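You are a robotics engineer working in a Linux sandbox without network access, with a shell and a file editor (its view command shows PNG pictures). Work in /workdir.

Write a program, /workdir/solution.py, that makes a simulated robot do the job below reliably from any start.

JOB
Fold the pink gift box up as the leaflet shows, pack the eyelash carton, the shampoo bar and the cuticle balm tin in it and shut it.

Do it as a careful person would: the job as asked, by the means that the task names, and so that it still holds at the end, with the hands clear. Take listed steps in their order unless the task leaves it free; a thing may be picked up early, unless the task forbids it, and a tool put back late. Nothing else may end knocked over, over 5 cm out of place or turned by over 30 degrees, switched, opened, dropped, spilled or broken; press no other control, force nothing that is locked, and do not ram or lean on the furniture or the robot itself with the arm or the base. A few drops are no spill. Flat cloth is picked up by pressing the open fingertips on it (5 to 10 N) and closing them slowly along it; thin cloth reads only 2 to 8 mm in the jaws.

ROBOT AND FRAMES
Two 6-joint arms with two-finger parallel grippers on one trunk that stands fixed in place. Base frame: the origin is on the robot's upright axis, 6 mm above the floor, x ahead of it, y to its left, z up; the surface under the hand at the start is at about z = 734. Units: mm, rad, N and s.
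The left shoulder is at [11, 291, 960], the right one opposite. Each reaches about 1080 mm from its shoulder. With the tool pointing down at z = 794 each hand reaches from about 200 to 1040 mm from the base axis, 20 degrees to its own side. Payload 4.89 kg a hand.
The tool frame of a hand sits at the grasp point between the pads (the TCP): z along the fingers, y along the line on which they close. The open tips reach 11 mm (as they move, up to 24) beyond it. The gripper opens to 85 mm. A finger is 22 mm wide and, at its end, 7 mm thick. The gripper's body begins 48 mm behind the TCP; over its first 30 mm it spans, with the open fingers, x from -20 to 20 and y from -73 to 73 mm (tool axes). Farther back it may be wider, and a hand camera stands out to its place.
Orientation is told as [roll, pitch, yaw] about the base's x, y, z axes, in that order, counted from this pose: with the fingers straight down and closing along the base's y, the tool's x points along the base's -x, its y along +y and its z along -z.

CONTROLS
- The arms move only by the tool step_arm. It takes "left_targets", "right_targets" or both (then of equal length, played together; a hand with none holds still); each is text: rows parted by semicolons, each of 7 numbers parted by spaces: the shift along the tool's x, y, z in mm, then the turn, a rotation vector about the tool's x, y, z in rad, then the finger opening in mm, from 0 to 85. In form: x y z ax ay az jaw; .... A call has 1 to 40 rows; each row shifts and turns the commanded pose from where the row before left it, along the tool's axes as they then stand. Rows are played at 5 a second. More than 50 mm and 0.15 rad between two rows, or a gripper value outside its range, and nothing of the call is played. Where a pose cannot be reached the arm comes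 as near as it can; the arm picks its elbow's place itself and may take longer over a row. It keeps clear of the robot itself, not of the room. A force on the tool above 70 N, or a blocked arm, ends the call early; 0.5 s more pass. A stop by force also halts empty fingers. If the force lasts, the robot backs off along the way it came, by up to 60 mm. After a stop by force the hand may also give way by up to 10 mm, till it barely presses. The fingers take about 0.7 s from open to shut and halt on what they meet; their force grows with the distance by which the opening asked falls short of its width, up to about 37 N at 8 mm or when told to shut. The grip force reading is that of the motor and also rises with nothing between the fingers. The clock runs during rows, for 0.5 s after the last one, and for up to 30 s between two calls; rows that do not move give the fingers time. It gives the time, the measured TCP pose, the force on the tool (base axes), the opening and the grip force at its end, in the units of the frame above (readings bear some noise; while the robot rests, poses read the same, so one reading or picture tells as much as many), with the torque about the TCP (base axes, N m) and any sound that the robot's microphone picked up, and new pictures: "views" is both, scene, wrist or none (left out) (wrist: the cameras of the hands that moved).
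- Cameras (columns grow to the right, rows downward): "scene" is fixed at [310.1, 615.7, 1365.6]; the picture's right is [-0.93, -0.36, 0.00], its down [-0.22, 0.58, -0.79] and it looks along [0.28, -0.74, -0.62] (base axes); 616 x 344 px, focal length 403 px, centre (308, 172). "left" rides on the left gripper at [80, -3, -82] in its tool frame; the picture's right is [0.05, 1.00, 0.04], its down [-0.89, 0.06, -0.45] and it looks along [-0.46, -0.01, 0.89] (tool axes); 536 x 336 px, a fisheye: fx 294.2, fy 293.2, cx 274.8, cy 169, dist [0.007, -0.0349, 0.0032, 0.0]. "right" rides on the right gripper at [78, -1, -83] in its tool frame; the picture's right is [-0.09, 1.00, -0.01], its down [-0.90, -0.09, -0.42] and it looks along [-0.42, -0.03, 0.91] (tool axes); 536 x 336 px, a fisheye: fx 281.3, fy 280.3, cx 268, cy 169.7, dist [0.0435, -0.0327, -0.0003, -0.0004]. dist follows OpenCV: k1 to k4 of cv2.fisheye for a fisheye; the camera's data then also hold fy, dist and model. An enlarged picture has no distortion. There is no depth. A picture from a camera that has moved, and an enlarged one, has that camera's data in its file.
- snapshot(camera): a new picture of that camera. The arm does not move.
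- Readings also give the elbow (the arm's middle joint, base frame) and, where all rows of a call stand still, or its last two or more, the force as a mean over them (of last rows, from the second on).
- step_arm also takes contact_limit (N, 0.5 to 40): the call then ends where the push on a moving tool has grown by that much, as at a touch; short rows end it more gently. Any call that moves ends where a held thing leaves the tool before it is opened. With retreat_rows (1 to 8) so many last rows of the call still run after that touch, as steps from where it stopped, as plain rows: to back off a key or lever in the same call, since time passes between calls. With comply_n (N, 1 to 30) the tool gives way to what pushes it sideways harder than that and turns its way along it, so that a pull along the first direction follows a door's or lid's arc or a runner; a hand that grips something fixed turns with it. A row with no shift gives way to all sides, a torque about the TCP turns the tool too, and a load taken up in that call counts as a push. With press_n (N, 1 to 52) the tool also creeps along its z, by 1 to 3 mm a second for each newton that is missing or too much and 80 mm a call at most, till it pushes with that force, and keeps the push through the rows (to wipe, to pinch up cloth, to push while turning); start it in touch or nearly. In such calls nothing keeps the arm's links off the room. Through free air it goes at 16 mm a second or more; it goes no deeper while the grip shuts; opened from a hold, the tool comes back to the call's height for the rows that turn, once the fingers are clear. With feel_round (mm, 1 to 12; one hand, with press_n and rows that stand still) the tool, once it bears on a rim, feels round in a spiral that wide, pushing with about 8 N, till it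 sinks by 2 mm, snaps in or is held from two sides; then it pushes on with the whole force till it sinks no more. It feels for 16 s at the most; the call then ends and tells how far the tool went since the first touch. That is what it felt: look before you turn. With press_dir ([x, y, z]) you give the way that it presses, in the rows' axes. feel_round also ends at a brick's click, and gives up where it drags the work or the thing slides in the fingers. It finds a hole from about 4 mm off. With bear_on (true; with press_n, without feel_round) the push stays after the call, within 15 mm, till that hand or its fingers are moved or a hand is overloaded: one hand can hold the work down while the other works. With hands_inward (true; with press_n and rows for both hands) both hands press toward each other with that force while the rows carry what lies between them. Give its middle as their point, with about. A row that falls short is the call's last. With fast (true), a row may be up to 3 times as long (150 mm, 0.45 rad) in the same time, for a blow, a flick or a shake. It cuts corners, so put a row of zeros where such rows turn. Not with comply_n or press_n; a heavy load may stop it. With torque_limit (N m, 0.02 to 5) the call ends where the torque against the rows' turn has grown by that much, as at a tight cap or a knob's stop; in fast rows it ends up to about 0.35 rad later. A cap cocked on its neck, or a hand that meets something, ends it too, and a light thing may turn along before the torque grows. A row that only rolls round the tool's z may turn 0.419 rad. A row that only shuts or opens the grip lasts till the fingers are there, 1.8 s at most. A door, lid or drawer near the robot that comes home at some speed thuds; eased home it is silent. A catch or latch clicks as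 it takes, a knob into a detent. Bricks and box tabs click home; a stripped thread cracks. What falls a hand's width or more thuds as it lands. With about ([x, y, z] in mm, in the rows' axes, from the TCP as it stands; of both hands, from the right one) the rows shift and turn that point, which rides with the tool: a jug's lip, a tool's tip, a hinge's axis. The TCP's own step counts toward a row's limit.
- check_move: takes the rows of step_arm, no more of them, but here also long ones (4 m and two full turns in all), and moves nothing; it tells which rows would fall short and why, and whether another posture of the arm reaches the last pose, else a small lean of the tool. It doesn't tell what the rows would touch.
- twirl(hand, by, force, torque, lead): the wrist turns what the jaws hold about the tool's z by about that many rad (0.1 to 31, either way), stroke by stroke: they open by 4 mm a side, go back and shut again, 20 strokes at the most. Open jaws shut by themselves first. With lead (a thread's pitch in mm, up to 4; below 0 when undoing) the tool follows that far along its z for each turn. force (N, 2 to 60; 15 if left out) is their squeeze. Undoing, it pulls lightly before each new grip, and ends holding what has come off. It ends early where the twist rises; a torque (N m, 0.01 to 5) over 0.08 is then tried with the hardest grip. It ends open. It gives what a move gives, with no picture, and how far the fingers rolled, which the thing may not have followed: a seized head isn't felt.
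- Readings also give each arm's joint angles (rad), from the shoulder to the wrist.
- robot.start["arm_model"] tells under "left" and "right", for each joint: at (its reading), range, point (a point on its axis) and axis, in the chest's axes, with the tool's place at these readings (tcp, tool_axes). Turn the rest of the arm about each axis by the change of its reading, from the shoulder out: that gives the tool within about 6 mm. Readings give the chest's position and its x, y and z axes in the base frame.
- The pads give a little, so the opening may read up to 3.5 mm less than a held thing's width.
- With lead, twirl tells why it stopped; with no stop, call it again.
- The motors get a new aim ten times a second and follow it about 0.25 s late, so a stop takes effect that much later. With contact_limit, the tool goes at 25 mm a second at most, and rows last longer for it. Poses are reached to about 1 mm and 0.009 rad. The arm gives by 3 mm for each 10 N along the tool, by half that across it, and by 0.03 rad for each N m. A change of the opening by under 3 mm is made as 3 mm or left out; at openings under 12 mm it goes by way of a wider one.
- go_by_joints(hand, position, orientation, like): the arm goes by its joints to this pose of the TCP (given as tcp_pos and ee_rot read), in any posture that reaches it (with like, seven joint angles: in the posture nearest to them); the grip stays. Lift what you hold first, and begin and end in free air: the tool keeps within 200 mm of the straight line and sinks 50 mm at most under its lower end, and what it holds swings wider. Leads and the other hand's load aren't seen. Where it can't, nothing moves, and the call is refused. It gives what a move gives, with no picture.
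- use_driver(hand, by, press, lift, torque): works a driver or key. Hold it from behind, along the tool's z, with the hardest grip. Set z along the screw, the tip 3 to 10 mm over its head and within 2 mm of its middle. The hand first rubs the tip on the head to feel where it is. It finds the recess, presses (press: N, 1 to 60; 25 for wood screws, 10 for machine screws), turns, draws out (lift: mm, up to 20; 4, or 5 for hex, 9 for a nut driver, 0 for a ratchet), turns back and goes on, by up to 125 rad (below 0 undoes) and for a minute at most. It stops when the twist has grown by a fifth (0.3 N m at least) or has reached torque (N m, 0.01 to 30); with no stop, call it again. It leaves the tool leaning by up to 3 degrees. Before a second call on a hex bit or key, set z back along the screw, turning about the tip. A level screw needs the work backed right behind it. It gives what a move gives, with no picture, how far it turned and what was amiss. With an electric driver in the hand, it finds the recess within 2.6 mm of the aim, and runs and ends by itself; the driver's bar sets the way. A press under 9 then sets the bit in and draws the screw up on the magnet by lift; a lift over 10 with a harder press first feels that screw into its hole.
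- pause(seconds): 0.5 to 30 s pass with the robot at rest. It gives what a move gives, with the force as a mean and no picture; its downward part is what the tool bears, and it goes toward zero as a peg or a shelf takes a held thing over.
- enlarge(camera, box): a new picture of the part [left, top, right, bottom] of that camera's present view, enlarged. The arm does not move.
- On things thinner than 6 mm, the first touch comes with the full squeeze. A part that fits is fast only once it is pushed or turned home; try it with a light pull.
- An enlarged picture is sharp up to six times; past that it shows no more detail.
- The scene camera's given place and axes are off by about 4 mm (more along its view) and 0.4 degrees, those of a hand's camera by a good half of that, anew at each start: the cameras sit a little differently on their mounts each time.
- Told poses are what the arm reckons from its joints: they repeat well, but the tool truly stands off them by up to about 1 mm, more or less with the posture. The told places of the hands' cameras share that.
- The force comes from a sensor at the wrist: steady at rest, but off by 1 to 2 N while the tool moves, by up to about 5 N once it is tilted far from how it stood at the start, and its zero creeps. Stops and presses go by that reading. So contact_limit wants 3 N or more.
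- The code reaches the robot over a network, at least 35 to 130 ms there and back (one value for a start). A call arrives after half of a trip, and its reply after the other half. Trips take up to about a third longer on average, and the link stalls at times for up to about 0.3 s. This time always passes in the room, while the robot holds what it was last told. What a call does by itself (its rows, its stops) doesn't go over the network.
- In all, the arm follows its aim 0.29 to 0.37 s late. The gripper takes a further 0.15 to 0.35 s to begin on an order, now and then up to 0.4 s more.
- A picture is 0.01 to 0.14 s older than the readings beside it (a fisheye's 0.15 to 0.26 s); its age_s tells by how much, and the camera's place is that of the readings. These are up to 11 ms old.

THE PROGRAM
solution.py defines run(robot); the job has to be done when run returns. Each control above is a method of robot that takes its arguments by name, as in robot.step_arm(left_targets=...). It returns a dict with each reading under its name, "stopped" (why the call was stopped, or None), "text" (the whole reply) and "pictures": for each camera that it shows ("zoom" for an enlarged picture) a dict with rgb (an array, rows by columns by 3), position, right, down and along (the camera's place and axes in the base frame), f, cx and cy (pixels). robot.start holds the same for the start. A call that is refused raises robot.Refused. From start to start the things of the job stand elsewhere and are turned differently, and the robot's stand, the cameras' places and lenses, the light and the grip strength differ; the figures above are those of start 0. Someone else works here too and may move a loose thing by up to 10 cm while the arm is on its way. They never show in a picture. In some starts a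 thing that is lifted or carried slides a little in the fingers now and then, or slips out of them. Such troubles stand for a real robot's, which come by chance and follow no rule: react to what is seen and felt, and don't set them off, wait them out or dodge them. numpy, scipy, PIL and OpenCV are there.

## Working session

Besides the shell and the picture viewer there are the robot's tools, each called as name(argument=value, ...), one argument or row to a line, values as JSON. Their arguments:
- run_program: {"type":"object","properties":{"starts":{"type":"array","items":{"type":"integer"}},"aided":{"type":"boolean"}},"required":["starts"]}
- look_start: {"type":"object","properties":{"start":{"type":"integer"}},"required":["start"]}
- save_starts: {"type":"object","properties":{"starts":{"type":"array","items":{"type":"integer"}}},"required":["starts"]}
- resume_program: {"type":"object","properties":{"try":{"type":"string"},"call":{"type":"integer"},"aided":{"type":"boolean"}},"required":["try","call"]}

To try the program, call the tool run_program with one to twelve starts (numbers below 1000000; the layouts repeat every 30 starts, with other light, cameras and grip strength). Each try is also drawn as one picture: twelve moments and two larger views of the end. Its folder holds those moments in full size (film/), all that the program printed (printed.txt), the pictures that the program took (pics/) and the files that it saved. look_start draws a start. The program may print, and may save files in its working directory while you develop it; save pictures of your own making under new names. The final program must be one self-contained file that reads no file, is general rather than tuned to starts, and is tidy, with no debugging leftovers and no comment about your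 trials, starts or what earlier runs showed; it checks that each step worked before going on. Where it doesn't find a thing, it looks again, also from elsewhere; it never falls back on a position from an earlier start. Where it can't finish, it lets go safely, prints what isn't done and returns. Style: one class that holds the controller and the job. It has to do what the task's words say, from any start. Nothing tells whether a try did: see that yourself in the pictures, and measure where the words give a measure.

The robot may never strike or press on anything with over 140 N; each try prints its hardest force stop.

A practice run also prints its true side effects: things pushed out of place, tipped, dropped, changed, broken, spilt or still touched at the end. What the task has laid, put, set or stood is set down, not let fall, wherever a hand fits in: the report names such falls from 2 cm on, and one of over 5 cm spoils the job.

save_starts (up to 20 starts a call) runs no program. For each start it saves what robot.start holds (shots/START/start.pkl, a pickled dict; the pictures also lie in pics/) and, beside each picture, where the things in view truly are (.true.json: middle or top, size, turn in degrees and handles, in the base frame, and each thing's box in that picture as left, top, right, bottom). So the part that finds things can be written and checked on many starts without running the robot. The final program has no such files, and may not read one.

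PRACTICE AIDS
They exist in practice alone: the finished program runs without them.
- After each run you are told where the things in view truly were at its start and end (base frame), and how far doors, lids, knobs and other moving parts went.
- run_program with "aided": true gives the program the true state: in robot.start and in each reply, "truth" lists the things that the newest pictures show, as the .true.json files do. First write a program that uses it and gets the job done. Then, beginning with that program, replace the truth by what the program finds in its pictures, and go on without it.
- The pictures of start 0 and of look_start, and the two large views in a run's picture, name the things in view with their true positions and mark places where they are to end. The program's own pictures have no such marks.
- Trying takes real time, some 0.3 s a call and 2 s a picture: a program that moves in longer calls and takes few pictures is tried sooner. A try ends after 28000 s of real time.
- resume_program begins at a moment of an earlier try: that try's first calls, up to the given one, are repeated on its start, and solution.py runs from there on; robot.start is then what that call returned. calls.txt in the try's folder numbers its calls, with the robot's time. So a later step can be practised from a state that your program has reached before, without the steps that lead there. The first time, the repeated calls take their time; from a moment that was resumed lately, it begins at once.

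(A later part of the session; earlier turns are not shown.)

run_program(
  starts=[19,1,3,4,6,9,11,16],
  aided=true,
)

```text
start 19: the program ran to its end; ended at 1000 s after 519 calls; force stops 0; side effects: none; picture: runs/050_start19/film.png
truly, at the start (base frame, mm): pink gift box middle [706.0, 294.0, 732.0], turned -106.0 degrees; eyelash carton middle [634.0, -67.0, 746.0], turned 162.0 degrees; pink gift box inside top [709.0, 293.0, 734.0], turned -106.0 degrees; shampoo bar middle [709.0, -106.0, 747.0], turned -118.0 degrees; cuticle balm tin middle [789.0, -108.0, 746.0], turned -172.0 degrees; pink gift box front wall middle [625.0, 317.0, 732.0], turned to 0.0 degrees (shut 90.0, open 0.0); pink gift box left front ear middle [658.0, 426.0, 732.0], turned to -0.0 degrees (shut 90.0, open 0.0); pink gift box left outer wall middle [739.0, 412.0, 732.0], turned to -0.0 degrees (shut 90.0, open 0.0); pink gift box left wall top middle [748.0, 444.0, 732.0], turned to 0.0 degrees (shut 90.0, open 0.0); pink gift box right front ear middle [595.0, 207.0, 732.0], turned to -0.0 degrees (shut 90.0, open 0.0); pink gift box back wall middle [786.0, 271.0, 732.0], turned to -0.0 degrees (shut 90.0, open 0.0); gift goods board middle [716.0, -88.0, 734.0], turned 76.0 degrees; pink gift box left inner wall middle [757.0, 475.0, 732.0], turned to 0.0 degrees (shut 90.0, open 0.0); pink gift box left back ear middle [816.0, 381.0, 732.0], turned to 0.0 degrees (shut 90.0, open 0.0); pink gift box right outer wall middle [672.0, 176.0, 732.0], turned to -0.0 degrees (shut 90.0, open 0.0); pink gift box right wall top middle [663.0, 144.0, 732.0], turned to 0.0 degrees (shut 90.0, open 0.0)
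truly, at the end (base frame, mm): pink gift box middle [720.0, 294.0, 732.0], turned -107.0 degrees; eyelash carton middle [724.0, 303.0, 762.0], turned -108.0 degrees; pink gift box inside top [724.0, 292.0, 734.0], turned -107.0 degrees; shampoo bar middle [719.0, 255.0, 744.0], turned 164.0 degrees; cuticle balm tin middle [743.0, 326.0, 742.0], turned -172.0 degrees; pink gift box right wall top middle [693.0, 208.0, 791.0], turned to 90.1 degrees (shut 90.0, open 0.0); pink gift box left wall top middle [747.0, 380.0, 791.0], turned to 93.6 degrees (shut 90.0, open 0.0); pink gift box right front ear middle [664.0, 217.0, 761.0], turned to 89.5 degrees (shut 90.0, open 0.0); pink gift box left front ear middle [718.0, 389.0, 761.0], turned to 89.5 degrees (shut 90.0, open 0.0); pink gift box right outer wall middle [692.0, 204.0, 762.0], turned to 89.5 degrees (shut 90.0, open 0.0); pink gift box left outer wall middle [748.0, 383.0, 762.0], turned to 89.5 degrees (shut 90.0, open 0.0); pink gift box right lid wing middle [696.0, 215.0, 767.0], turned to 89.0 degrees (shut 90.0, open 0.0); pink gift box right inner wall middle [694.0, 211.0, 762.0], turned to 89.2 degrees (shut 90.0, open 0.0); pink gift box left inner wall middle [746.0, 376.0, 762.0], turned to 85.7 degrees (shut 90.0, open 0.0); pink gift box left lid wing middle [745.0, 371.0, 767.0], turned to 91.8 degrees (shut 90.0, open 0.0); pink gift box right back ear middle [721.0, 199.0, 760.0], turned to 89.5 degrees (shut 90.0, open 0.0)
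truly, parts that move: pink gift box front wall turns from 90 (shut) to 0 (open) degrees: 0 at the start, 0 to 148.8 on the way, 89.3 at the end; pink gift box left front ear turns from 90 (shut) to 0 (open) degrees: -0 at the start, -35.7 to 152.7 on the way, 89.5 at the end; pink gift box left outer wall turns from 90 (shut) to 0 (open) degrees: -0 at the start, -0 to 90.5 on the way, 89.5 at the end; pink gift box left wall top turns from 90 (shut) to 0 (open) degrees: 0 at the start, -0.2 to 96.8 on the way, 93.6 at the end; pink gift box right front ear turns from 90 (shut) to 0 (open) degrees: -0 at the start, -35.7 to 152.4 on the way, 89.5 at the end; pink gift box back wall turns from 90 (shut) to 0 (open) degrees: -0 at the start, -0 to 146.7 on the way, 91.1 at the end; pink gift box left inner wall turns from 90 (shut) to 0 (open) degrees: 0 at the start, 0 to 108.3 on the way, 85.7 at the end; pink gift box left back ear turns from 90 (shut) to 0 (open) degrees: 0 at the start, -27.9 to 147.2 on the way, 89.5 at the end
The box is folded, packed and shut.

start 1: the program ran to its end; ended at 179 s after 91 calls; force stops 0; side effects: none; picture: runs/050_start1/film.png
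truly, at the start (base frame, mm): pink gift box middle [703.0, 63.0, 734.0], turned -84.0 degrees; eyelash carton middle [660.0, -215.0, 746.0], turned 178.0 degrees; pink gift box inside top [707.0, 64.0, 735.0], turned -84.0 degrees; shampoo bar middle [635.0, -294.0, 748.0], turned -49.0 degrees; cuticle balm tin middle [638.0, -400.0, 747.0], turned 166.0 degrees; pink gift box left front ear middle [610.0, 168.0, 734.0], turned to -0.0 degrees (shut 90.0, open 0.0); pink gift box front wall middle [620.0, 55.0, 734.0], turned to 0.0 degrees (shut 90.0, open 0.0); pink gift box left outer wall middle [691.0, 186.0, 734.0], turned to -0.0 degrees (shut 90.0, open 0.0); pink gift box left wall top middle [688.0, 218.0, 734.0], turned to 0.0 degrees (shut 90.0, open 0.0); pink gift box left inner wall middle [685.0, 250.0, 734.0], turned to 0.0 degrees (shut 90.0, open 0.0); gift goods board middle [650.0, -296.0, 735.0], turned 0.0 degrees; pink gift box left back ear middle [774.0, 184.0, 734.0], turned to 0.0 degrees (shut 90.0, open 0.0); pink gift box right front ear middle [632.0, -58.0, 734.0], turned to -0.0 degrees (shut 90.0, open 0.0); pink gift box back wall middle [786.0, 71.0, 734.0], turned to -0.0 degrees (shut 90.0, open 0.0); pink gift box right outer wall middle [715.0, -59.0, 734.0], turned to -0.0 degrees (shut 90.0, open 0.0); pink gift box right wall top middle [718.0, -92.0, 734.0], turned to 0.0 degrees (shut 90.0, open 0.0)
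truly, at the end (base frame, mm): pink gift box middle [717.0, 135.0, 734.0], turned -63.0 degrees; eyelash carton middle [660.0, -215.0, 746.0], turned 178.0 degrees; pink gift box inside top [721.0, 137.0, 735.0], turned -63.0 degrees; shampoo bar middle [635.0, -294.0, 748.0], turned -49.0 degrees; cuticle balm tin middle [638.0, -400.0, 747.0], turned 166.0 degrees; pink gift box left lid wing middle [725.0, 255.0, 845.0], turned to 1.4 degrees (shut 90.0, open 0.0); pink gift box right lid wing middle [817.0, 69.0, 845.0], turned to -0.0 degrees (shut 90.0, open 0.0); pink gift box right inner wall middle [801.0, -33.0, 734.0], turned to -0.0 degrees (shut 90.0, open 0.0); pink gift box left inner wall middle [633.0, 304.0, 734.0], turned to 0.0 degrees (shut 90.0, open 0.0); pink gift box right wall top middle [787.0, -4.0, 734.0], turned to -0.0 degrees (shut 90.0, open 0.0); pink gift box left wall top middle [648.0, 275.0, 734.0], turned to 0.0 degrees (shut 90.0, open 0.0); pink gift box right outer wall middle [772.0, 25.0, 734.0], turned to 0.2 degrees (shut 90.0, open 0.0); pink gift box left outer wall middle [662.0, 245.0, 734.0], turned to 0.0 degrees (shut 90.0, open 0.0); pink gift box left front ear middle [593.0, 200.0, 734.0], turned to 0.1 degrees (shut 90.0, open 0.0); pink gift box right front ear middle [694.0, -3.0, 734.0], turned to 0.0 degrees (shut 90.0, open 0.0); pink gift box left back ear middle [723.0, 265.0, 761.0], turned to -10.8 degrees (shut 90.0, open 0.0)
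truly, parts that move: pink gift box left front ear turns from 90 (shut) to 0 (open) degrees: -0 at the start, -0 to 0.1 on the way, 0.1 at the end; pink gift box front wall turns from 90 (shut) to 0 (open) degrees: 0 at the start, 0 to 0.1 on the way, 0 at the end; pink gift box left outer wall turns from 90 (shut) to 0 (open) degrees: -0 at the start, -0 to 0.1 on the way, 0 at the end; pink gift box left wall top turns from 90 (shut) to 0 (open) degrees: 0 at the start, 0 to 0 on the way, 0 at the end; pink gift box left inner wall turns from 90 (shut) to 0 (open) degrees: 0 at the start, 0 to 0 on the way, 0 at the end; pink gift box left back ear turns from 90 (shut) to 0 (open) degrees: 0 at the start, -25.6 to 0 on the way, -10.8 at the end; pink gift box right front ear turns from 90 (shut) to 0 (open) degrees: -0 at the start, -0 to -0 on the way, 0 at the end; pink gift box back wall turns from 90 (shut) to 0 (open) degrees: -0 at the start, -0 to 145.6 on the way, 80.3 at the end
Stopped: the box could not be held down. Not done: folding up the back and front walls; folding the ears in; locking the side walls; folding the lid's wings and tuck flap; packing the goods; shutting the box.

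start 3: the program ran to its end; ended at 1006 s after 505 calls; force stops 0; side effects: none; picture: runs/050_start3/film.png
truly, at the start (base frame, mm): pink gift box middle [561.0, 103.0, 749.0], turned -119.0 degrees; eyelash carton middle [641.0, -331.0, 760.0], turned 148.0 degrees; pink gift box inside top [564.0, 101.0, 750.0], turned -119.0 degrees; shampoo bar middle [673.0, -266.0, 762.0], turned 174.0 degrees; cuticle balm tin middle [696.0, -156.0, 761.0], turned 27.0 degrees; pink gift box back wall middle [634.0, 63.0, 749.0], turned to -0.0 degrees (shut 90.0, open 0.0); pink gift box left back ear middle [688.0, 163.0, 749.0], turned to 0.0 degrees (shut 90.0, open 0.0); pink gift box left outer wall middle [620.0, 211.0, 749.0], turned to -0.0 degrees (shut 90.0, open 0.0); gift goods board middle [671.0, -250.0, 750.0], turned 168.0 degrees; pink gift box left wall top middle [636.0, 240.0, 749.0], turned to 0.0 degrees (shut 90.0, open 0.0); pink gift box lid middle [706.0, 23.0, 749.0], turned to -0.0 degrees (shut 90.0, open 0.0); pink gift box front wall middle [488.0, 144.0, 749.0], turned to 0.0 degrees (shut 90.0, open 0.0); pink gift box left lid wing middle [756.0, 114.0, 749.0], turned to 0.0 degrees (shut 90.0, open 0.0); pink gift box left front ear middle [544.0, 243.0, 749.0], turned to -0.0 degrees (shut 90.0, open 0.0); pink gift box left inner wall middle [652.0, 268.0, 749.0], turned to 0.0 degrees (shut 90.0, open 0.0); pink gift box right back ear middle [578.0, -36.0, 749.0], turned to 0.0 degrees (shut 90.0, open 0.0)
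truly, at the end (base frame, mm): pink gift box middle [601.0, 120.0, 749.0], turned -110.0 degrees; eyelash carton middle [604.0, 128.0, 776.0], turned -110.0 degrees; pink gift box inside top [605.0, 119.0, 750.0], turned -110.0 degrees; shampoo bar middle [601.0, 83.0, 760.0], turned 159.0 degrees; cuticle balm tin middle [622.0, 147.0, 758.0], turned 22.0 degrees; pink gift box right wall top middle [570.0, 36.0, 807.0], turned to 92.8 degrees (shut 90.0, open 0.0); pink gift box left wall top middle [632.0, 205.0, 807.0], turned to 93.7 degrees (shut 90.0, open 0.0); pink gift box right front ear middle [541.0, 46.0, 777.0], turned to 89.5 degrees (shut 90.0, open 0.0); pink gift box left front ear middle [604.0, 215.0, 777.0], turned to 89.5 degrees (shut 90.0, open 0.0); pink gift box right outer wall middle [569.0, 32.0, 778.0], turned to 89.5 degrees (shut 90.0, open 0.0); pink gift box left outer wall middle [634.0, 208.0, 778.0], turned to 89.5 degrees (shut 90.0, open 0.0); pink gift box right inner wall middle [571.0, 39.0, 778.0], turned to 86.5 degrees (shut 90.0, open 0.0); pink gift box right lid wing middle [574.0, 44.0, 784.0], turned to 92.0 degrees (shut 90.0, open 0.0); pink gift box left inner wall middle [631.0, 201.0, 778.0], turned to 85.6 degrees (shut 90.0, open 0.0); pink gift box left lid wing middle [630.0, 195.0, 784.0], turned to 95.3 degrees (shut 90.0, open 0.0); pink gift box right back ear middle [598.0, 25.0, 776.0], turned to 89.5 degrees (shut 90.0, open 0.0)
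truly, parts that move: pink gift box back wall turns from 90 (shut) to 0 (open) degrees: -0 at the start, -0 to 146 on the way, 91 at the end; pink gift box left back ear turns from 90 (shut) to 0 (open) degrees: 0 at the start, -26.5 to 149.2 on the way, 89.5 at the end; pink gift box left outer wall turns from 90 (shut) to 0 (open) degrees: -0 at the start, -0 to 90.4 on the way, 89.5 at the end; pink gift box left wall top turns from 90 (shut) to 0 (open) degrees: 0 at the start, -0.2 to 97.9 on the way, 93.7 at the end; pink gift box lid turns from 90 (shut) to 0 (open) degrees: -0 at the start, -48 to 91.5 on the way, 91.5 at the end; pink gift box front wall turns from 90 (shut) to 0 (open) degrees: 0 at the start, 0 to 152.2 on the way, 89.3 at the end; pink gift box left lid wing turns from 90 (shut) to 0 (open) degrees: 0 at the start, -0.6 to 161.4 on the way, 95.3 at the end; pink gift box left front ear turns from 90 (shut) to 0 (open) degrees: -0 at the start, -49.1 to 151.6 on the way, 89.5 at the end
The box is folded, packed and shut.

start 4: the program ran to its end; ended at 961 s after 516 calls; force stops 0; side effects: none; picture: runs/050_start4/film.png
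truly, at the start (base frame, mm): pink gift box middle [673.0, 232.0, 734.0], turned -59.0 degrees; eyelash carton middle [827.0, -125.0, 746.0], turned 161.0 degrees; pink gift box inside top [676.0, 234.0, 736.0], turned -59.0 degrees; shampoo bar middle [799.0, -195.0, 748.0], turned -139.0 degrees; cuticle balm tin middle [794.0, -270.0, 747.0], turned -64.0 degrees; pink gift box left front ear middle [544.0, 287.0, 734.0], turned to -0.0 degrees (shut 90.0, open 0.0); pink gift box front wall middle [602.0, 189.0, 734.0], turned to 0.0 degrees (shut 90.0, open 0.0); pink gift box left outer wall middle [610.0, 337.0, 734.0], turned to -0.0 degrees (shut 90.0, open 0.0); pink gift box left wall top middle [593.0, 366.0, 734.0], turned to 0.0 degrees (shut 90.0, open 0.0); pink gift box left inner wall middle [576.0, 393.0, 734.0], turned to 0.0 degrees (shut 90.0, open 0.0); pink gift box left back ear middle [685.0, 372.0, 734.0], turned to 0.0 degrees (shut 90.0, open 0.0); pink gift box back wall middle [745.0, 275.0, 734.0], turned to -0.0 degrees (shut 90.0, open 0.0); pink gift box right front ear middle [661.0, 92.0, 734.0], turned to -0.0 degrees (shut 90.0, open 0.0); gift goods board middle [813.0, -204.0, 735.0], turned -10.0 degrees; pink gift box right outer wall middle [736.0, 126.0, 734.0], turned to -0.0 degrees (shut 90.0, open 0.0); pink gift box left lid wing middle [762.0, 406.0, 734.0], turned to 0.0 degrees (shut 90.0, open 0.0)
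truly, at the end (base frame, mm): pink gift box middle [686.0, 236.0, 734.0], turned -61.0 degrees; eyelash carton middle [683.0, 245.0, 763.0], turned -62.0 degrees; pink gift box inside top [690.0, 238.0, 736.0], turned -61.0 degrees; shampoo bar middle [715.0, 213.0, 746.0], turned -152.0 degrees; cuticle balm tin middle [680.0, 272.0, 744.0], turned -10.0 degrees; pink gift box left wall top middle [643.0, 316.0, 793.0], turned to 92.7 degrees (shut 90.0, open 0.0); pink gift box right wall top middle [729.0, 157.0, 793.0], turned to 93.0 degrees (shut 90.0, open 0.0); pink gift box left front ear middle [616.0, 301.0, 763.0], turned to 89.5 degrees (shut 90.0, open 0.0); pink gift box right front ear middle [702.0, 143.0, 763.0], turned to 89.5 degrees (shut 90.0, open 0.0); pink gift box left outer wall middle [641.0, 319.0, 764.0], turned to 89.5 degrees (shut 90.0, open 0.0); pink gift box right outer wall middle [731.0, 154.0, 764.0], turned to 89.5 degrees (shut 90.0, open 0.0); pink gift box left inner wall middle [645.0, 312.0, 764.0], turned to 86.6 degrees (shut 90.0, open 0.0); pink gift box left lid wing middle [648.0, 308.0, 769.0], turned to 91.4 degrees (shut 90.0, open 0.0); pink gift box right inner wall middle [727.0, 161.0, 764.0], turned to 86.3 degrees (shut 90.0, open 0.0); pink gift box right lid wing middle [726.0, 166.0, 769.0], turned to 93.5 degrees (shut 90.0, open 0.0); pink gift box left back ear middle [669.0, 330.0, 762.0], turned to 89.5 degrees (shut 90.0, open 0.0)
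truly, parts that move: pink gift box left front ear turns from 90 (shut) to 0 (open) degrees: -0 at the start, -37.2 to 152.5 on the way, 89.5 at the end; pink gift box front wall turns from 90 (shut) to 0 (open) degrees: 0 at the start, 0 to 149.1 on the way, 89.3 at the end; pink gift box left outer wall turns from 90 (shut) to 0 (open) degrees: -0 at the start, -0 to 90.5 on the way, 89.5 at the end; pink gift box left wall top turns from 90 (shut) to 0 (open) degrees: 0 at the start, -0.2 to 94.1 on the way, 92.7 at the end; pink gift box left inner wall turns from 90 (shut) to 0 (open) degrees: 0 at the start, 0 to 110.5 on the way, 86.6 at the end; pink gift box left back ear turns from 90 (shut) to 0 (open) degrees: 0 at the start, -27.5 to 146.2 on the way, 89.5 at the end; pink gift box back wall turns from 90 (shut) to 0 (open) degrees: -0 at the start, -0 to 146.3 on the way, 91.1 at the end; pink gift box right front ear turns from 90 (shut) to 0 (open) degrees: -0 at the start, -37.2 to 151.5 on the way, 89.5 at the end
The box is folded, packed and shut.

start 6: the program ran to its end; ended at 973 s after 508 calls; force stops 0; side effects: none; picture: runs/050_start6/film.png
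truly, at the start (base frame, mm): pink gift box middle [668.0, 103.0, 743.0], turned -109.0 degrees; eyelash carton middle [748.0, -250.0, 755.0], turned -14.0 degrees; pink gift box inside top [672.0, 101.0, 745.0], turned -109.0 degrees; shampoo bar middle [656.0, -253.0, 757.0], turned 79.0 degrees; cuticle balm tin middle [578.0, -185.0, 756.0], turned 178.0 degrees; pink gift box front wall middle [589.0, 130.0, 743.0], turned to 0.0 degrees (shut 90.0, open 0.0); pink gift box right front ear middle [554.0, 22.0, 743.0], turned to -0.0 degrees (shut 90.0, open 0.0); pink gift box left front ear middle [627.0, 237.0, 743.0], turned to -0.0 degrees (shut 90.0, open 0.0); gift goods board middle [665.0, -228.0, 745.0], turned -104.0 degrees; pink gift box right outer wall middle [628.0, -14.0, 743.0], turned to -0.0 degrees (shut 90.0, open 0.0); pink gift box left outer wall middle [708.0, 219.0, 743.0], turned to -0.0 degrees (shut 90.0, open 0.0); pink gift box right wall top middle [618.0, -45.0, 743.0], turned to 0.0 degrees (shut 90.0, open 0.0); pink gift box left wall top middle [719.0, 250.0, 743.0], turned to 0.0 degrees (shut 90.0, open 0.0); pink gift box back wall middle [747.0, 76.0, 743.0], turned to -0.0 degrees (shut 90.0, open 0.0); pink gift box right inner wall middle [607.0, -75.0, 743.0], turned to 0.0 degrees (shut 90.0, open 0.0); pink gift box left inner wall middle [729.0, 281.0, 743.0], turned to 0.0 degrees (shut 90.0, open 0.0)
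truly, at the end (base frame, mm): pink gift box middle [692.0, 110.0, 743.0], turned -106.0 degrees; eyelash carton middle [694.0, 119.0, 772.0], turned 75.0 degrees; pink gift box inside top [696.0, 109.0, 745.0], turned -106.0 degrees; shampoo bar middle [694.0, 73.0, 755.0], turned -16.0 degrees; cuticle balm tin middle [711.0, 140.0, 753.0], turned 176.0 degrees; pink gift box right wall top middle [668.0, 23.0, 802.0], turned to 92.7 degrees (shut 90.0, open 0.0); pink gift box left wall top middle [716.0, 197.0, 802.0], turned to 93.6 degrees (shut 90.0, open 0.0); pink gift box right front ear middle [638.0, 31.0, 772.0], turned to 89.5 degrees (shut 90.0, open 0.0); pink gift box left front ear middle [687.0, 205.0, 772.0], turned to 89.5 degrees (shut 90.0, open 0.0); pink gift box right outer wall middle [667.0, 20.0, 773.0], turned to 89.5 degrees (shut 90.0, open 0.0); pink gift box left outer wall middle [717.0, 200.0, 773.0], turned to 89.5 degrees (shut 90.0, open 0.0); pink gift box right inner wall middle [669.0, 27.0, 773.0], turned to 86.6 degrees (shut 90.0, open 0.0); pink gift box left inner wall middle [715.0, 193.0, 773.0], turned to 85.7 degrees (shut 90.0, open 0.0); pink gift box right lid wing middle [671.0, 31.0, 778.0], turned to 92.2 degrees (shut 90.0, open 0.0); pink gift box left lid wing middle [715.0, 188.0, 778.0], turned to 91.9 degrees (shut 90.0, open 0.0); pink gift box right back ear middle [697.0, 15.0, 771.0], turned to 89.5 degrees (shut 90.0, open 0.0)
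truly, parts that move: pink gift box front wall turns from 90 (shut) to 0 (open) degrees: 0 at the start, 0 to 151.6 on the way, 89.4 at the end; pink gift box right front ear turns from 90 (shut) to 0 (open) degrees: -0 at the start, -47.2 to 153.5 on the way, 89.5 at the end; pink gift box left front ear turns from 90 (shut) to 0 (open) degrees: -0 at the start, -47.2 to 152.2 on the way, 89.5 at the end; pink gift box right outer wall turns from 90 (shut) to 0 (open) degrees: -0 at the start, -0 to 91.1 on the way, 89.5 at the end; pink gift box left outer wall turns from 90 (shut) to 0 (open) degrees: -0 at the start, -0 to 90.5 on the way, 89.5 at the end; pink gift box right wall top turns from 90 (shut) to 0 (open) degrees: 0 at the start, -0.4 to 94.6 on the way, 92.7 at the end; pink gift box left wall top turns from 90 (shut) to 0 (open) degrees: 0 at the start, -0.4 to 96 on the way, 93.6 at the end; pink gift box back wall turns from 90 (shut) to 0 (open) degrees: -0 at the start, -0 to 145.5 on the way, 91 at the end
The box is folded, packed and shut.

start 9: the program ran to its end; ended at 912 s after 472 calls; force stops 0; side effects: none; picture: runs/050_start9/film.png
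truly, at the start (base frame, mm): pink gift box middle [566.0, -2.0, 751.0], turned -72.0 degrees; eyelash carton middle [479.0, -273.0, 764.0], turned -138.0 degrees; pink gift box inside top [569.0, -1.0, 753.0], turned -72.0 degrees; shampoo bar middle [544.0, -312.0, 765.0], turned 135.0 degrees; cuticle balm tin middle [618.0, -364.0, 765.0], turned 21.0 degrees; pink gift box back wall middle [645.0, 24.0, 751.0], turned to -0.0 degrees (shut 90.0, open 0.0); pink gift box lid middle [723.0, 50.0, 751.0], turned to -0.0 degrees (shut 90.0, open 0.0); pink gift box left back ear middle [608.0, 131.0, 751.0], turned to 0.0 degrees (shut 90.0, open 0.0); pink gift box left lid wing middle [691.0, 148.0, 751.0], turned to 0.0 degrees (shut 90.0, open 0.0); pink gift box left outer wall middle [527.0, 115.0, 751.0], turned to -0.0 degrees (shut 90.0, open 0.0); pink gift box right back ear middle [679.0, -84.0, 751.0], turned to 0.0 degrees (shut 90.0, open 0.0); pink gift box right lid wing middle [756.0, -49.0, 751.0], turned to 0.0 degrees (shut 90.0, open 0.0); pink gift box left wall top middle [517.0, 146.0, 751.0], turned to 0.0 degrees (shut 90.0, open 0.0); pink gift box front wall middle [487.0, -28.0, 751.0], turned to 0.0 degrees (shut 90.0, open 0.0); pink gift box right outer wall middle [604.0, -119.0, 751.0], turned to -0.0 degrees (shut 90.0, open 0.0); pink gift box tuck flap middle [797.0, 74.0, 751.0], turned to -0.0 degrees (shut 90.0, open 0.0)
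truly, at the end (base frame, mm): pink gift box middle [581.0, -1.0, 751.0], turned -76.0 degrees; eyelash carton middle [578.0, 8.0, 780.0], turned -76.0 degrees; pink gift box inside top [584.0, 0.0, 753.0], turned -76.0 degrees; shampoo bar middle [600.0, -33.0, 762.0], turned -167.0 degrees; cuticle balm tin middle [582.0, 34.0, 762.0], turned 67.0 degrees; pink gift box left wall top middle [558.0, 87.0, 810.0], turned to 90.1 degrees (shut 90.0, open 0.0); pink gift box right wall top middle [603.0, -88.0, 810.0], turned to 93.6 degrees (shut 90.0, open 0.0); pink gift box left front ear middle [529.0, 79.0, 780.0], turned to 89.5 degrees (shut 90.0, open 0.0); pink gift box right front ear middle [573.0, -96.0, 780.0], turned to 89.5 degrees (shut 90.0, open 0.0); pink gift box left outer wall middle [557.0, 90.0, 781.0], turned to 89.5 degrees (shut 90.0, open 0.0); pink gift box right outer wall middle [604.0, -91.0, 781.0], turned to 89.5 degrees (shut 90.0, open 0.0); pink gift box left inner wall middle [559.0, 83.0, 781.0], turned to 89.2 degrees (shut 90.0, open 0.0); pink gift box left lid wing middle [561.0, 78.0, 787.0], turned to 92.0 degrees (shut 90.0, open 0.0); pink gift box right lid wing middle [602.0, -79.0, 787.0], turned to 91.2 degrees (shut 90.0, open 0.0); pink gift box right inner wall middle [602.0, -84.0, 781.0], turned to 85.7 degrees (shut 90.0, open 0.0); pink gift box left back ear middle [587.0, 94.0, 779.0], turned to 89.5 degrees (shut 90.0, open 0.0)
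truly, parts that move: pink gift box back wall turns from 90 (shut) to 0 (open) degrees: -0 at the start, -0 to 146.3 on the way, 91.1 at the end; pink gift box lid turns from 90 (shut) to 0 (open) degrees: -0 at the start, -48.1 to 91.4 on the way, 91.4 at the end; pink gift box left back ear turns from 90 (shut) to 0 (open) degrees: 0 at the start, -27.5 to 148.8 on the way, 89.5 at the end; pink gift box left lid wing turns from 90 (shut) to 0 (open) degrees: 0 at the start, -0.6 to 156.4 on the way, 92 at the end; pink gift box left outer wall turns from 90 (shut) to 0 (open) degrees: -0 at the start, -0 to 90.6 on the way, 89.5 at the end; pink gift box right back ear turns from 90 (shut) to 0 (open) degrees: 0 at the start, -27.5 to 144.5 on the way, 89.5 at the end; pink gift box right lid wing turns from 90 (shut) to 0 (open) degrees: 0 at the start, -0.6 to 154.8 on the way, 91.2 at the end; pink gift box left wall top turns from 90 (shut) to 0 (open) degrees: 0 at the start, -0.1 to 91.6 on the way, 90.1 at the end
The box is folded, packed and shut.

start 11: the program ran to its end; ended at 957 s after 490 calls; force stops 0; side effects: none; picture: runs/050_start11/film.png
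truly, at the start (base frame, mm): pink gift box middle [550.0, 345.0, 750.0], turned -96.0 degrees; eyelash carton middle [667.0, -172.0, 762.0], turned 57.0 degrees; pink gift box inside top [554.0, 344.0, 751.0], turned -96.0 degrees; shampoo bar middle [602.0, -151.0, 763.0], turned 52.0 degrees; cuticle balm tin middle [566.0, -84.0, 763.0], turned -72.0 degrees; pink gift box left outer wall middle [563.0, 467.0, 750.0], turned to -0.0 degrees (shut 90.0, open 0.0); pink gift box left wall top middle [567.0, 499.0, 750.0], turned to 0.0 degrees (shut 90.0, open 0.0); pink gift box left back ear middle [644.0, 449.0, 750.0], turned to 0.0 degrees (shut 90.0, open 0.0); pink gift box left inner wall middle [570.0, 532.0, 750.0], turned to 0.0 degrees (shut 90.0, open 0.0); pink gift box left front ear middle [480.0, 466.0, 750.0], turned to -0.0 degrees (shut 90.0, open 0.0); gift goods board middle [611.0, -133.0, 751.0], turned -132.0 degrees; pink gift box back wall middle [633.0, 335.0, 750.0], turned to -0.0 degrees (shut 90.0, open 0.0); pink gift box left lid wing middle [726.0, 429.0, 750.0], turned to 0.0 degrees (shut 90.0, open 0.0); pink gift box front wall middle [467.0, 354.0, 750.0], turned to 0.0 degrees (shut 90.0, open 0.0); pink gift box lid middle [714.0, 326.0, 750.0], turned to -0.0 degrees (shut 90.0, open 0.0); pink gift box right back ear middle [619.0, 223.0, 750.0], turned to 0.0 degrees (shut 90.0, open 0.0)
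truly, at the end (base frame, mm): pink gift box middle [563.0, 347.0, 750.0], turned -97.0 degrees; eyelash carton middle [565.0, 356.0, 776.0], turned 83.0 degrees; pink gift box inside top [567.0, 347.0, 751.0], turned -97.0 degrees; shampoo bar middle [573.0, 310.0, 760.0], turned -8.0 degrees; cuticle balm tin middle [576.0, 379.0, 759.0], turned -74.0 degrees; pink gift box right wall top middle [551.0, 258.0, 808.0], turned to 92.7 degrees (shut 90.0, open 0.0); pink gift box left wall top middle [574.0, 437.0, 808.0], turned to 93.8 degrees (shut 90.0, open 0.0); pink gift box right front ear middle [521.0, 262.0, 778.0], turned to 89.5 degrees (shut 90.0, open 0.0); pink gift box left front ear middle [544.0, 441.0, 778.0], turned to 89.5 degrees (shut 90.0, open 0.0); pink gift box right outer wall middle [551.0, 255.0, 779.0], turned to 89.5 degrees (shut 90.0, open 0.0); pink gift box left outer wall middle [575.0, 440.0, 779.0], turned to 89.5 degrees (shut 90.0, open 0.0); pink gift box right inner wall middle [552.0, 262.0, 779.0], turned to 86.6 degrees (shut 90.0, open 0.0); pink gift box left inner wall middle [574.0, 433.0, 779.0], turned to 85.5 degrees (shut 90.0, open 0.0); pink gift box right lid wing middle [554.0, 267.0, 785.0], turned to 93.3 degrees (shut 90.0, open 0.0); pink gift box left lid wing middle [574.0, 427.0, 785.0], turned to 95.1 degrees (shut 90.0, open 0.0); pink gift box right back ear middle [581.0, 254.0, 777.0], turned to 89.5 degrees (shut 90.0, open 0.0)
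truly, parts that move: pink gift box left outer wall turns from 90 (shut) to 0 (open) degrees: -0 at the start, -0 to 90.7 on the way, 89.5 at the end; pink gift box left wall top turns from 90 (shut) to 0 (open) degrees: 0 at the start, -0.2 to 95.9 on the way, 93.8 at the end; pink gift box left back ear turns from 90 (shut) to 0 (open) degrees: 0 at the start, -27.9 to 147.4 on the way, 89.5 at the end; pink gift box left inner wall turns from 90 (shut) to 0 (open) degrees: 0 at the start, 0 to 110.2 on the way, 85.5 at the end; pink gift box left front ear turns from 90 (shut) to 0 (open) degrees: -0 at the start, -42.8 to 153.6 on the way, 89.5 at the end; pink gift box back wall turns from 90 (shut) to 0 (open) degrees: -0 at the start, -0 to 146.8 on the way, 91 at the end; pink gift box left lid wing turns from 90 (shut) to 0 (open) degrees: 0 at the start, -0.3 to 160.9 on the way, 95.1 at the end; pink gift box front wall turns from 90 (shut) to 0 (open) degrees: 0 at the start, 0 to 150.5 on the way, 89.3 at the end
The box is folded, packed and shut.

start 16: the program ran to its end; ended at 577 s after 301 calls; force stops 0; side effects: none; picture: runs/050_start16/film.png
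truly, at the start (base frame, mm): pink gift box middle [627.0, 118.0, 740.0], turned -88.0 degrees; eyelash carton middle [752.0, -147.0, 753.0], turned -173.0 degrees; pink gift box inside top [631.0, 119.0, 742.0], turned -88.0 degrees; shampoo bar middle [760.0, -217.0, 754.0], turned -5.0 degrees; cuticle balm tin middle [792.0, -305.0, 754.0], turned -166.0 degrees; pink gift box left back ear middle [706.0, 235.0, 740.0], turned to 0.0 degrees (shut 90.0, open 0.0); pink gift box left outer wall middle [623.0, 241.0, 740.0], turned to -0.0 degrees (shut 90.0, open 0.0); pink gift box back wall middle [711.0, 121.0, 740.0], turned to -0.0 degrees (shut 90.0, open 0.0); pink gift box left lid wing middle [790.0, 228.0, 740.0], turned to 0.0 degrees (shut 90.0, open 0.0); pink gift box left wall top middle [622.0, 274.0, 740.0], turned to 0.0 degrees (shut 90.0, open 0.0); pink gift box left inner wall middle [621.0, 307.0, 740.0], turned to 0.0 degrees (shut 90.0, open 0.0); pink gift box lid middle [793.0, 124.0, 740.0], turned to -0.0 degrees (shut 90.0, open 0.0); pink gift box left front ear middle [542.0, 229.0, 740.0], turned to -0.0 degrees (shut 90.0, open 0.0); pink gift box front wall middle [544.0, 116.0, 740.0], turned to 0.0 degrees (shut 90.0, open 0.0); pink gift box tuck flap middle [871.0, 127.0, 740.0], turned to -0.0 degrees (shut 90.0, open 0.0); pink gift box right back ear middle [713.0, 8.0, 740.0], turned to 0.0 degrees (shut 90.0, open 0.0)
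truly, at the end (base frame, mm): pink gift box middle [665.0, 166.0, 740.0], turned -80.0 degrees; eyelash carton middle [752.0, -147.0, 753.0], turned -173.0 degrees; pink gift box inside top [669.0, 167.0, 742.0], turned -80.0 degrees; shampoo bar middle [760.0, -217.0, 754.0], turned -5.0 degrees; cuticle balm tin middle [792.0, -305.0, 754.0], turned -166.0 degrees; pink gift box left wall top middle [643.0, 296.0, 789.0], turned to 31.9 degrees (shut 90.0, open 0.0); pink gift box left inner wall middle [647.0, 270.0, 805.0], turned to 71.5 degrees (shut 90.0, open 0.0); pink gift box left lid wing middle [698.0, 277.0, 849.0], turned to 1.5 degrees (shut 90.0, open 0.0); pink gift box right lid wing middle [733.0, 73.0, 849.0], turned to -0.0 degrees (shut 90.0, open 0.0); pink gift box right inner wall middle [697.0, -19.0, 741.0], turned to -0.0 degrees (shut 90.0, open 0.0); pink gift box right wall top middle [691.0, 13.0, 740.0], turned to 0.0 degrees (shut 90.0, open 0.0); pink gift box left outer wall middle [646.0, 277.0, 763.0], turned to 50.6 degrees (shut 90.0, open 0.0); pink gift box right front ear middle [647.0, 72.0, 771.0], turned to 89.3 degrees (shut 90.0, open 0.0); pink gift box left front ear middle [616.0, 250.0, 771.0], turned to 89.2 degrees (shut 90.0, open 0.0); pink gift box right outer wall middle [686.0, 45.0, 740.0], turned to 0.2 degrees (shut 90.0, open 0.0); pink gift box right back ear middle [716.0, 82.0, 772.0], turned to 85.7 degrees (shut 90.0, open 0.0)
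truly, parts that move: pink gift box left back ear turns from 90 (shut) to 0 (open) degrees: 0 at the start, -27.9 to 147.6 on the way, 86.6 at the end; pink gift box left outer wall turns from 90 (shut) to 0 (open) degrees: -0 at the start, -0.1 to 91 on the way, 50.6 at the end; pink gift box back wall turns from 90 (shut) to 0 (open) degrees: -0 at the start, -0 to 146.8 on the way, 81.1 at the end; pink gift box left lid wing turns from 90 (shut) to 0 (open) degrees: 0 at the start, -0.6 to 8.2 on the way, 1.5 at the end; pink gift box left wall top turns from 90 (shut) to 0 (open) degrees: 0 at the start, 0 to 65.7 on the way, 31.9 at the end; pink gift box left inner wall turns from 90 (shut) to 0 (open) degrees: 0 at the start, 0 to 120.8 on the way, 71.5 at the end; pink gift box lid turns from 90 (shut) to 0 (open) degrees: -0 at the start, -2.7 to 49 on the way, 25.8 at the end; pink gift box left front ear turns from 90 (shut) to 0 (open) degrees: -0 at the start, -43.5 to 153 on the way, 89.2 at the end
Stopped: a side wall did not lock. Not done: locking the side walls; folding the lid's wings and tuck flap; packing the goods; shutting the box.
```

```bash
cd /workdir && ls && wc -l src/*.py && ls runs | tail -30
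```

```text
__pycache__
bak
e1.py
e10.py
e11.py
e12.py
e2.py
e3.py
e4.py
e5.py
e6.py
e7.py
e8.py
e9.py
geo.py
last.sh
lib.py
mk.sh
mont.py
pics
pr.sh
reach.py
rect.py
res.sh
runs
shots
solution.py
src
start0
t.py
t_full.py
tr.py
vis.py
  502 src/a_base.py
  109 src/b_see.py
  168 src/c_fold.py
   73 src/d_lid.py
   98 src/e_pack.py
  120 src/f_job.py
   81 src/z_dev.py
 1151 total
038_start13
038_start14
038_start15
038_start2
039_start15
040_start15
041_start15
042_start13
042_start15
042_start2
042_start5
043_start15
044_start7
046_start38
047_start0
047_start13
047_start15
047_start19
047_start38
047_start7
048_start19
049_start7
050_start1
050_start11
050_start16
050_start19
050_start3
050_start4
050_start6
050_start9
```

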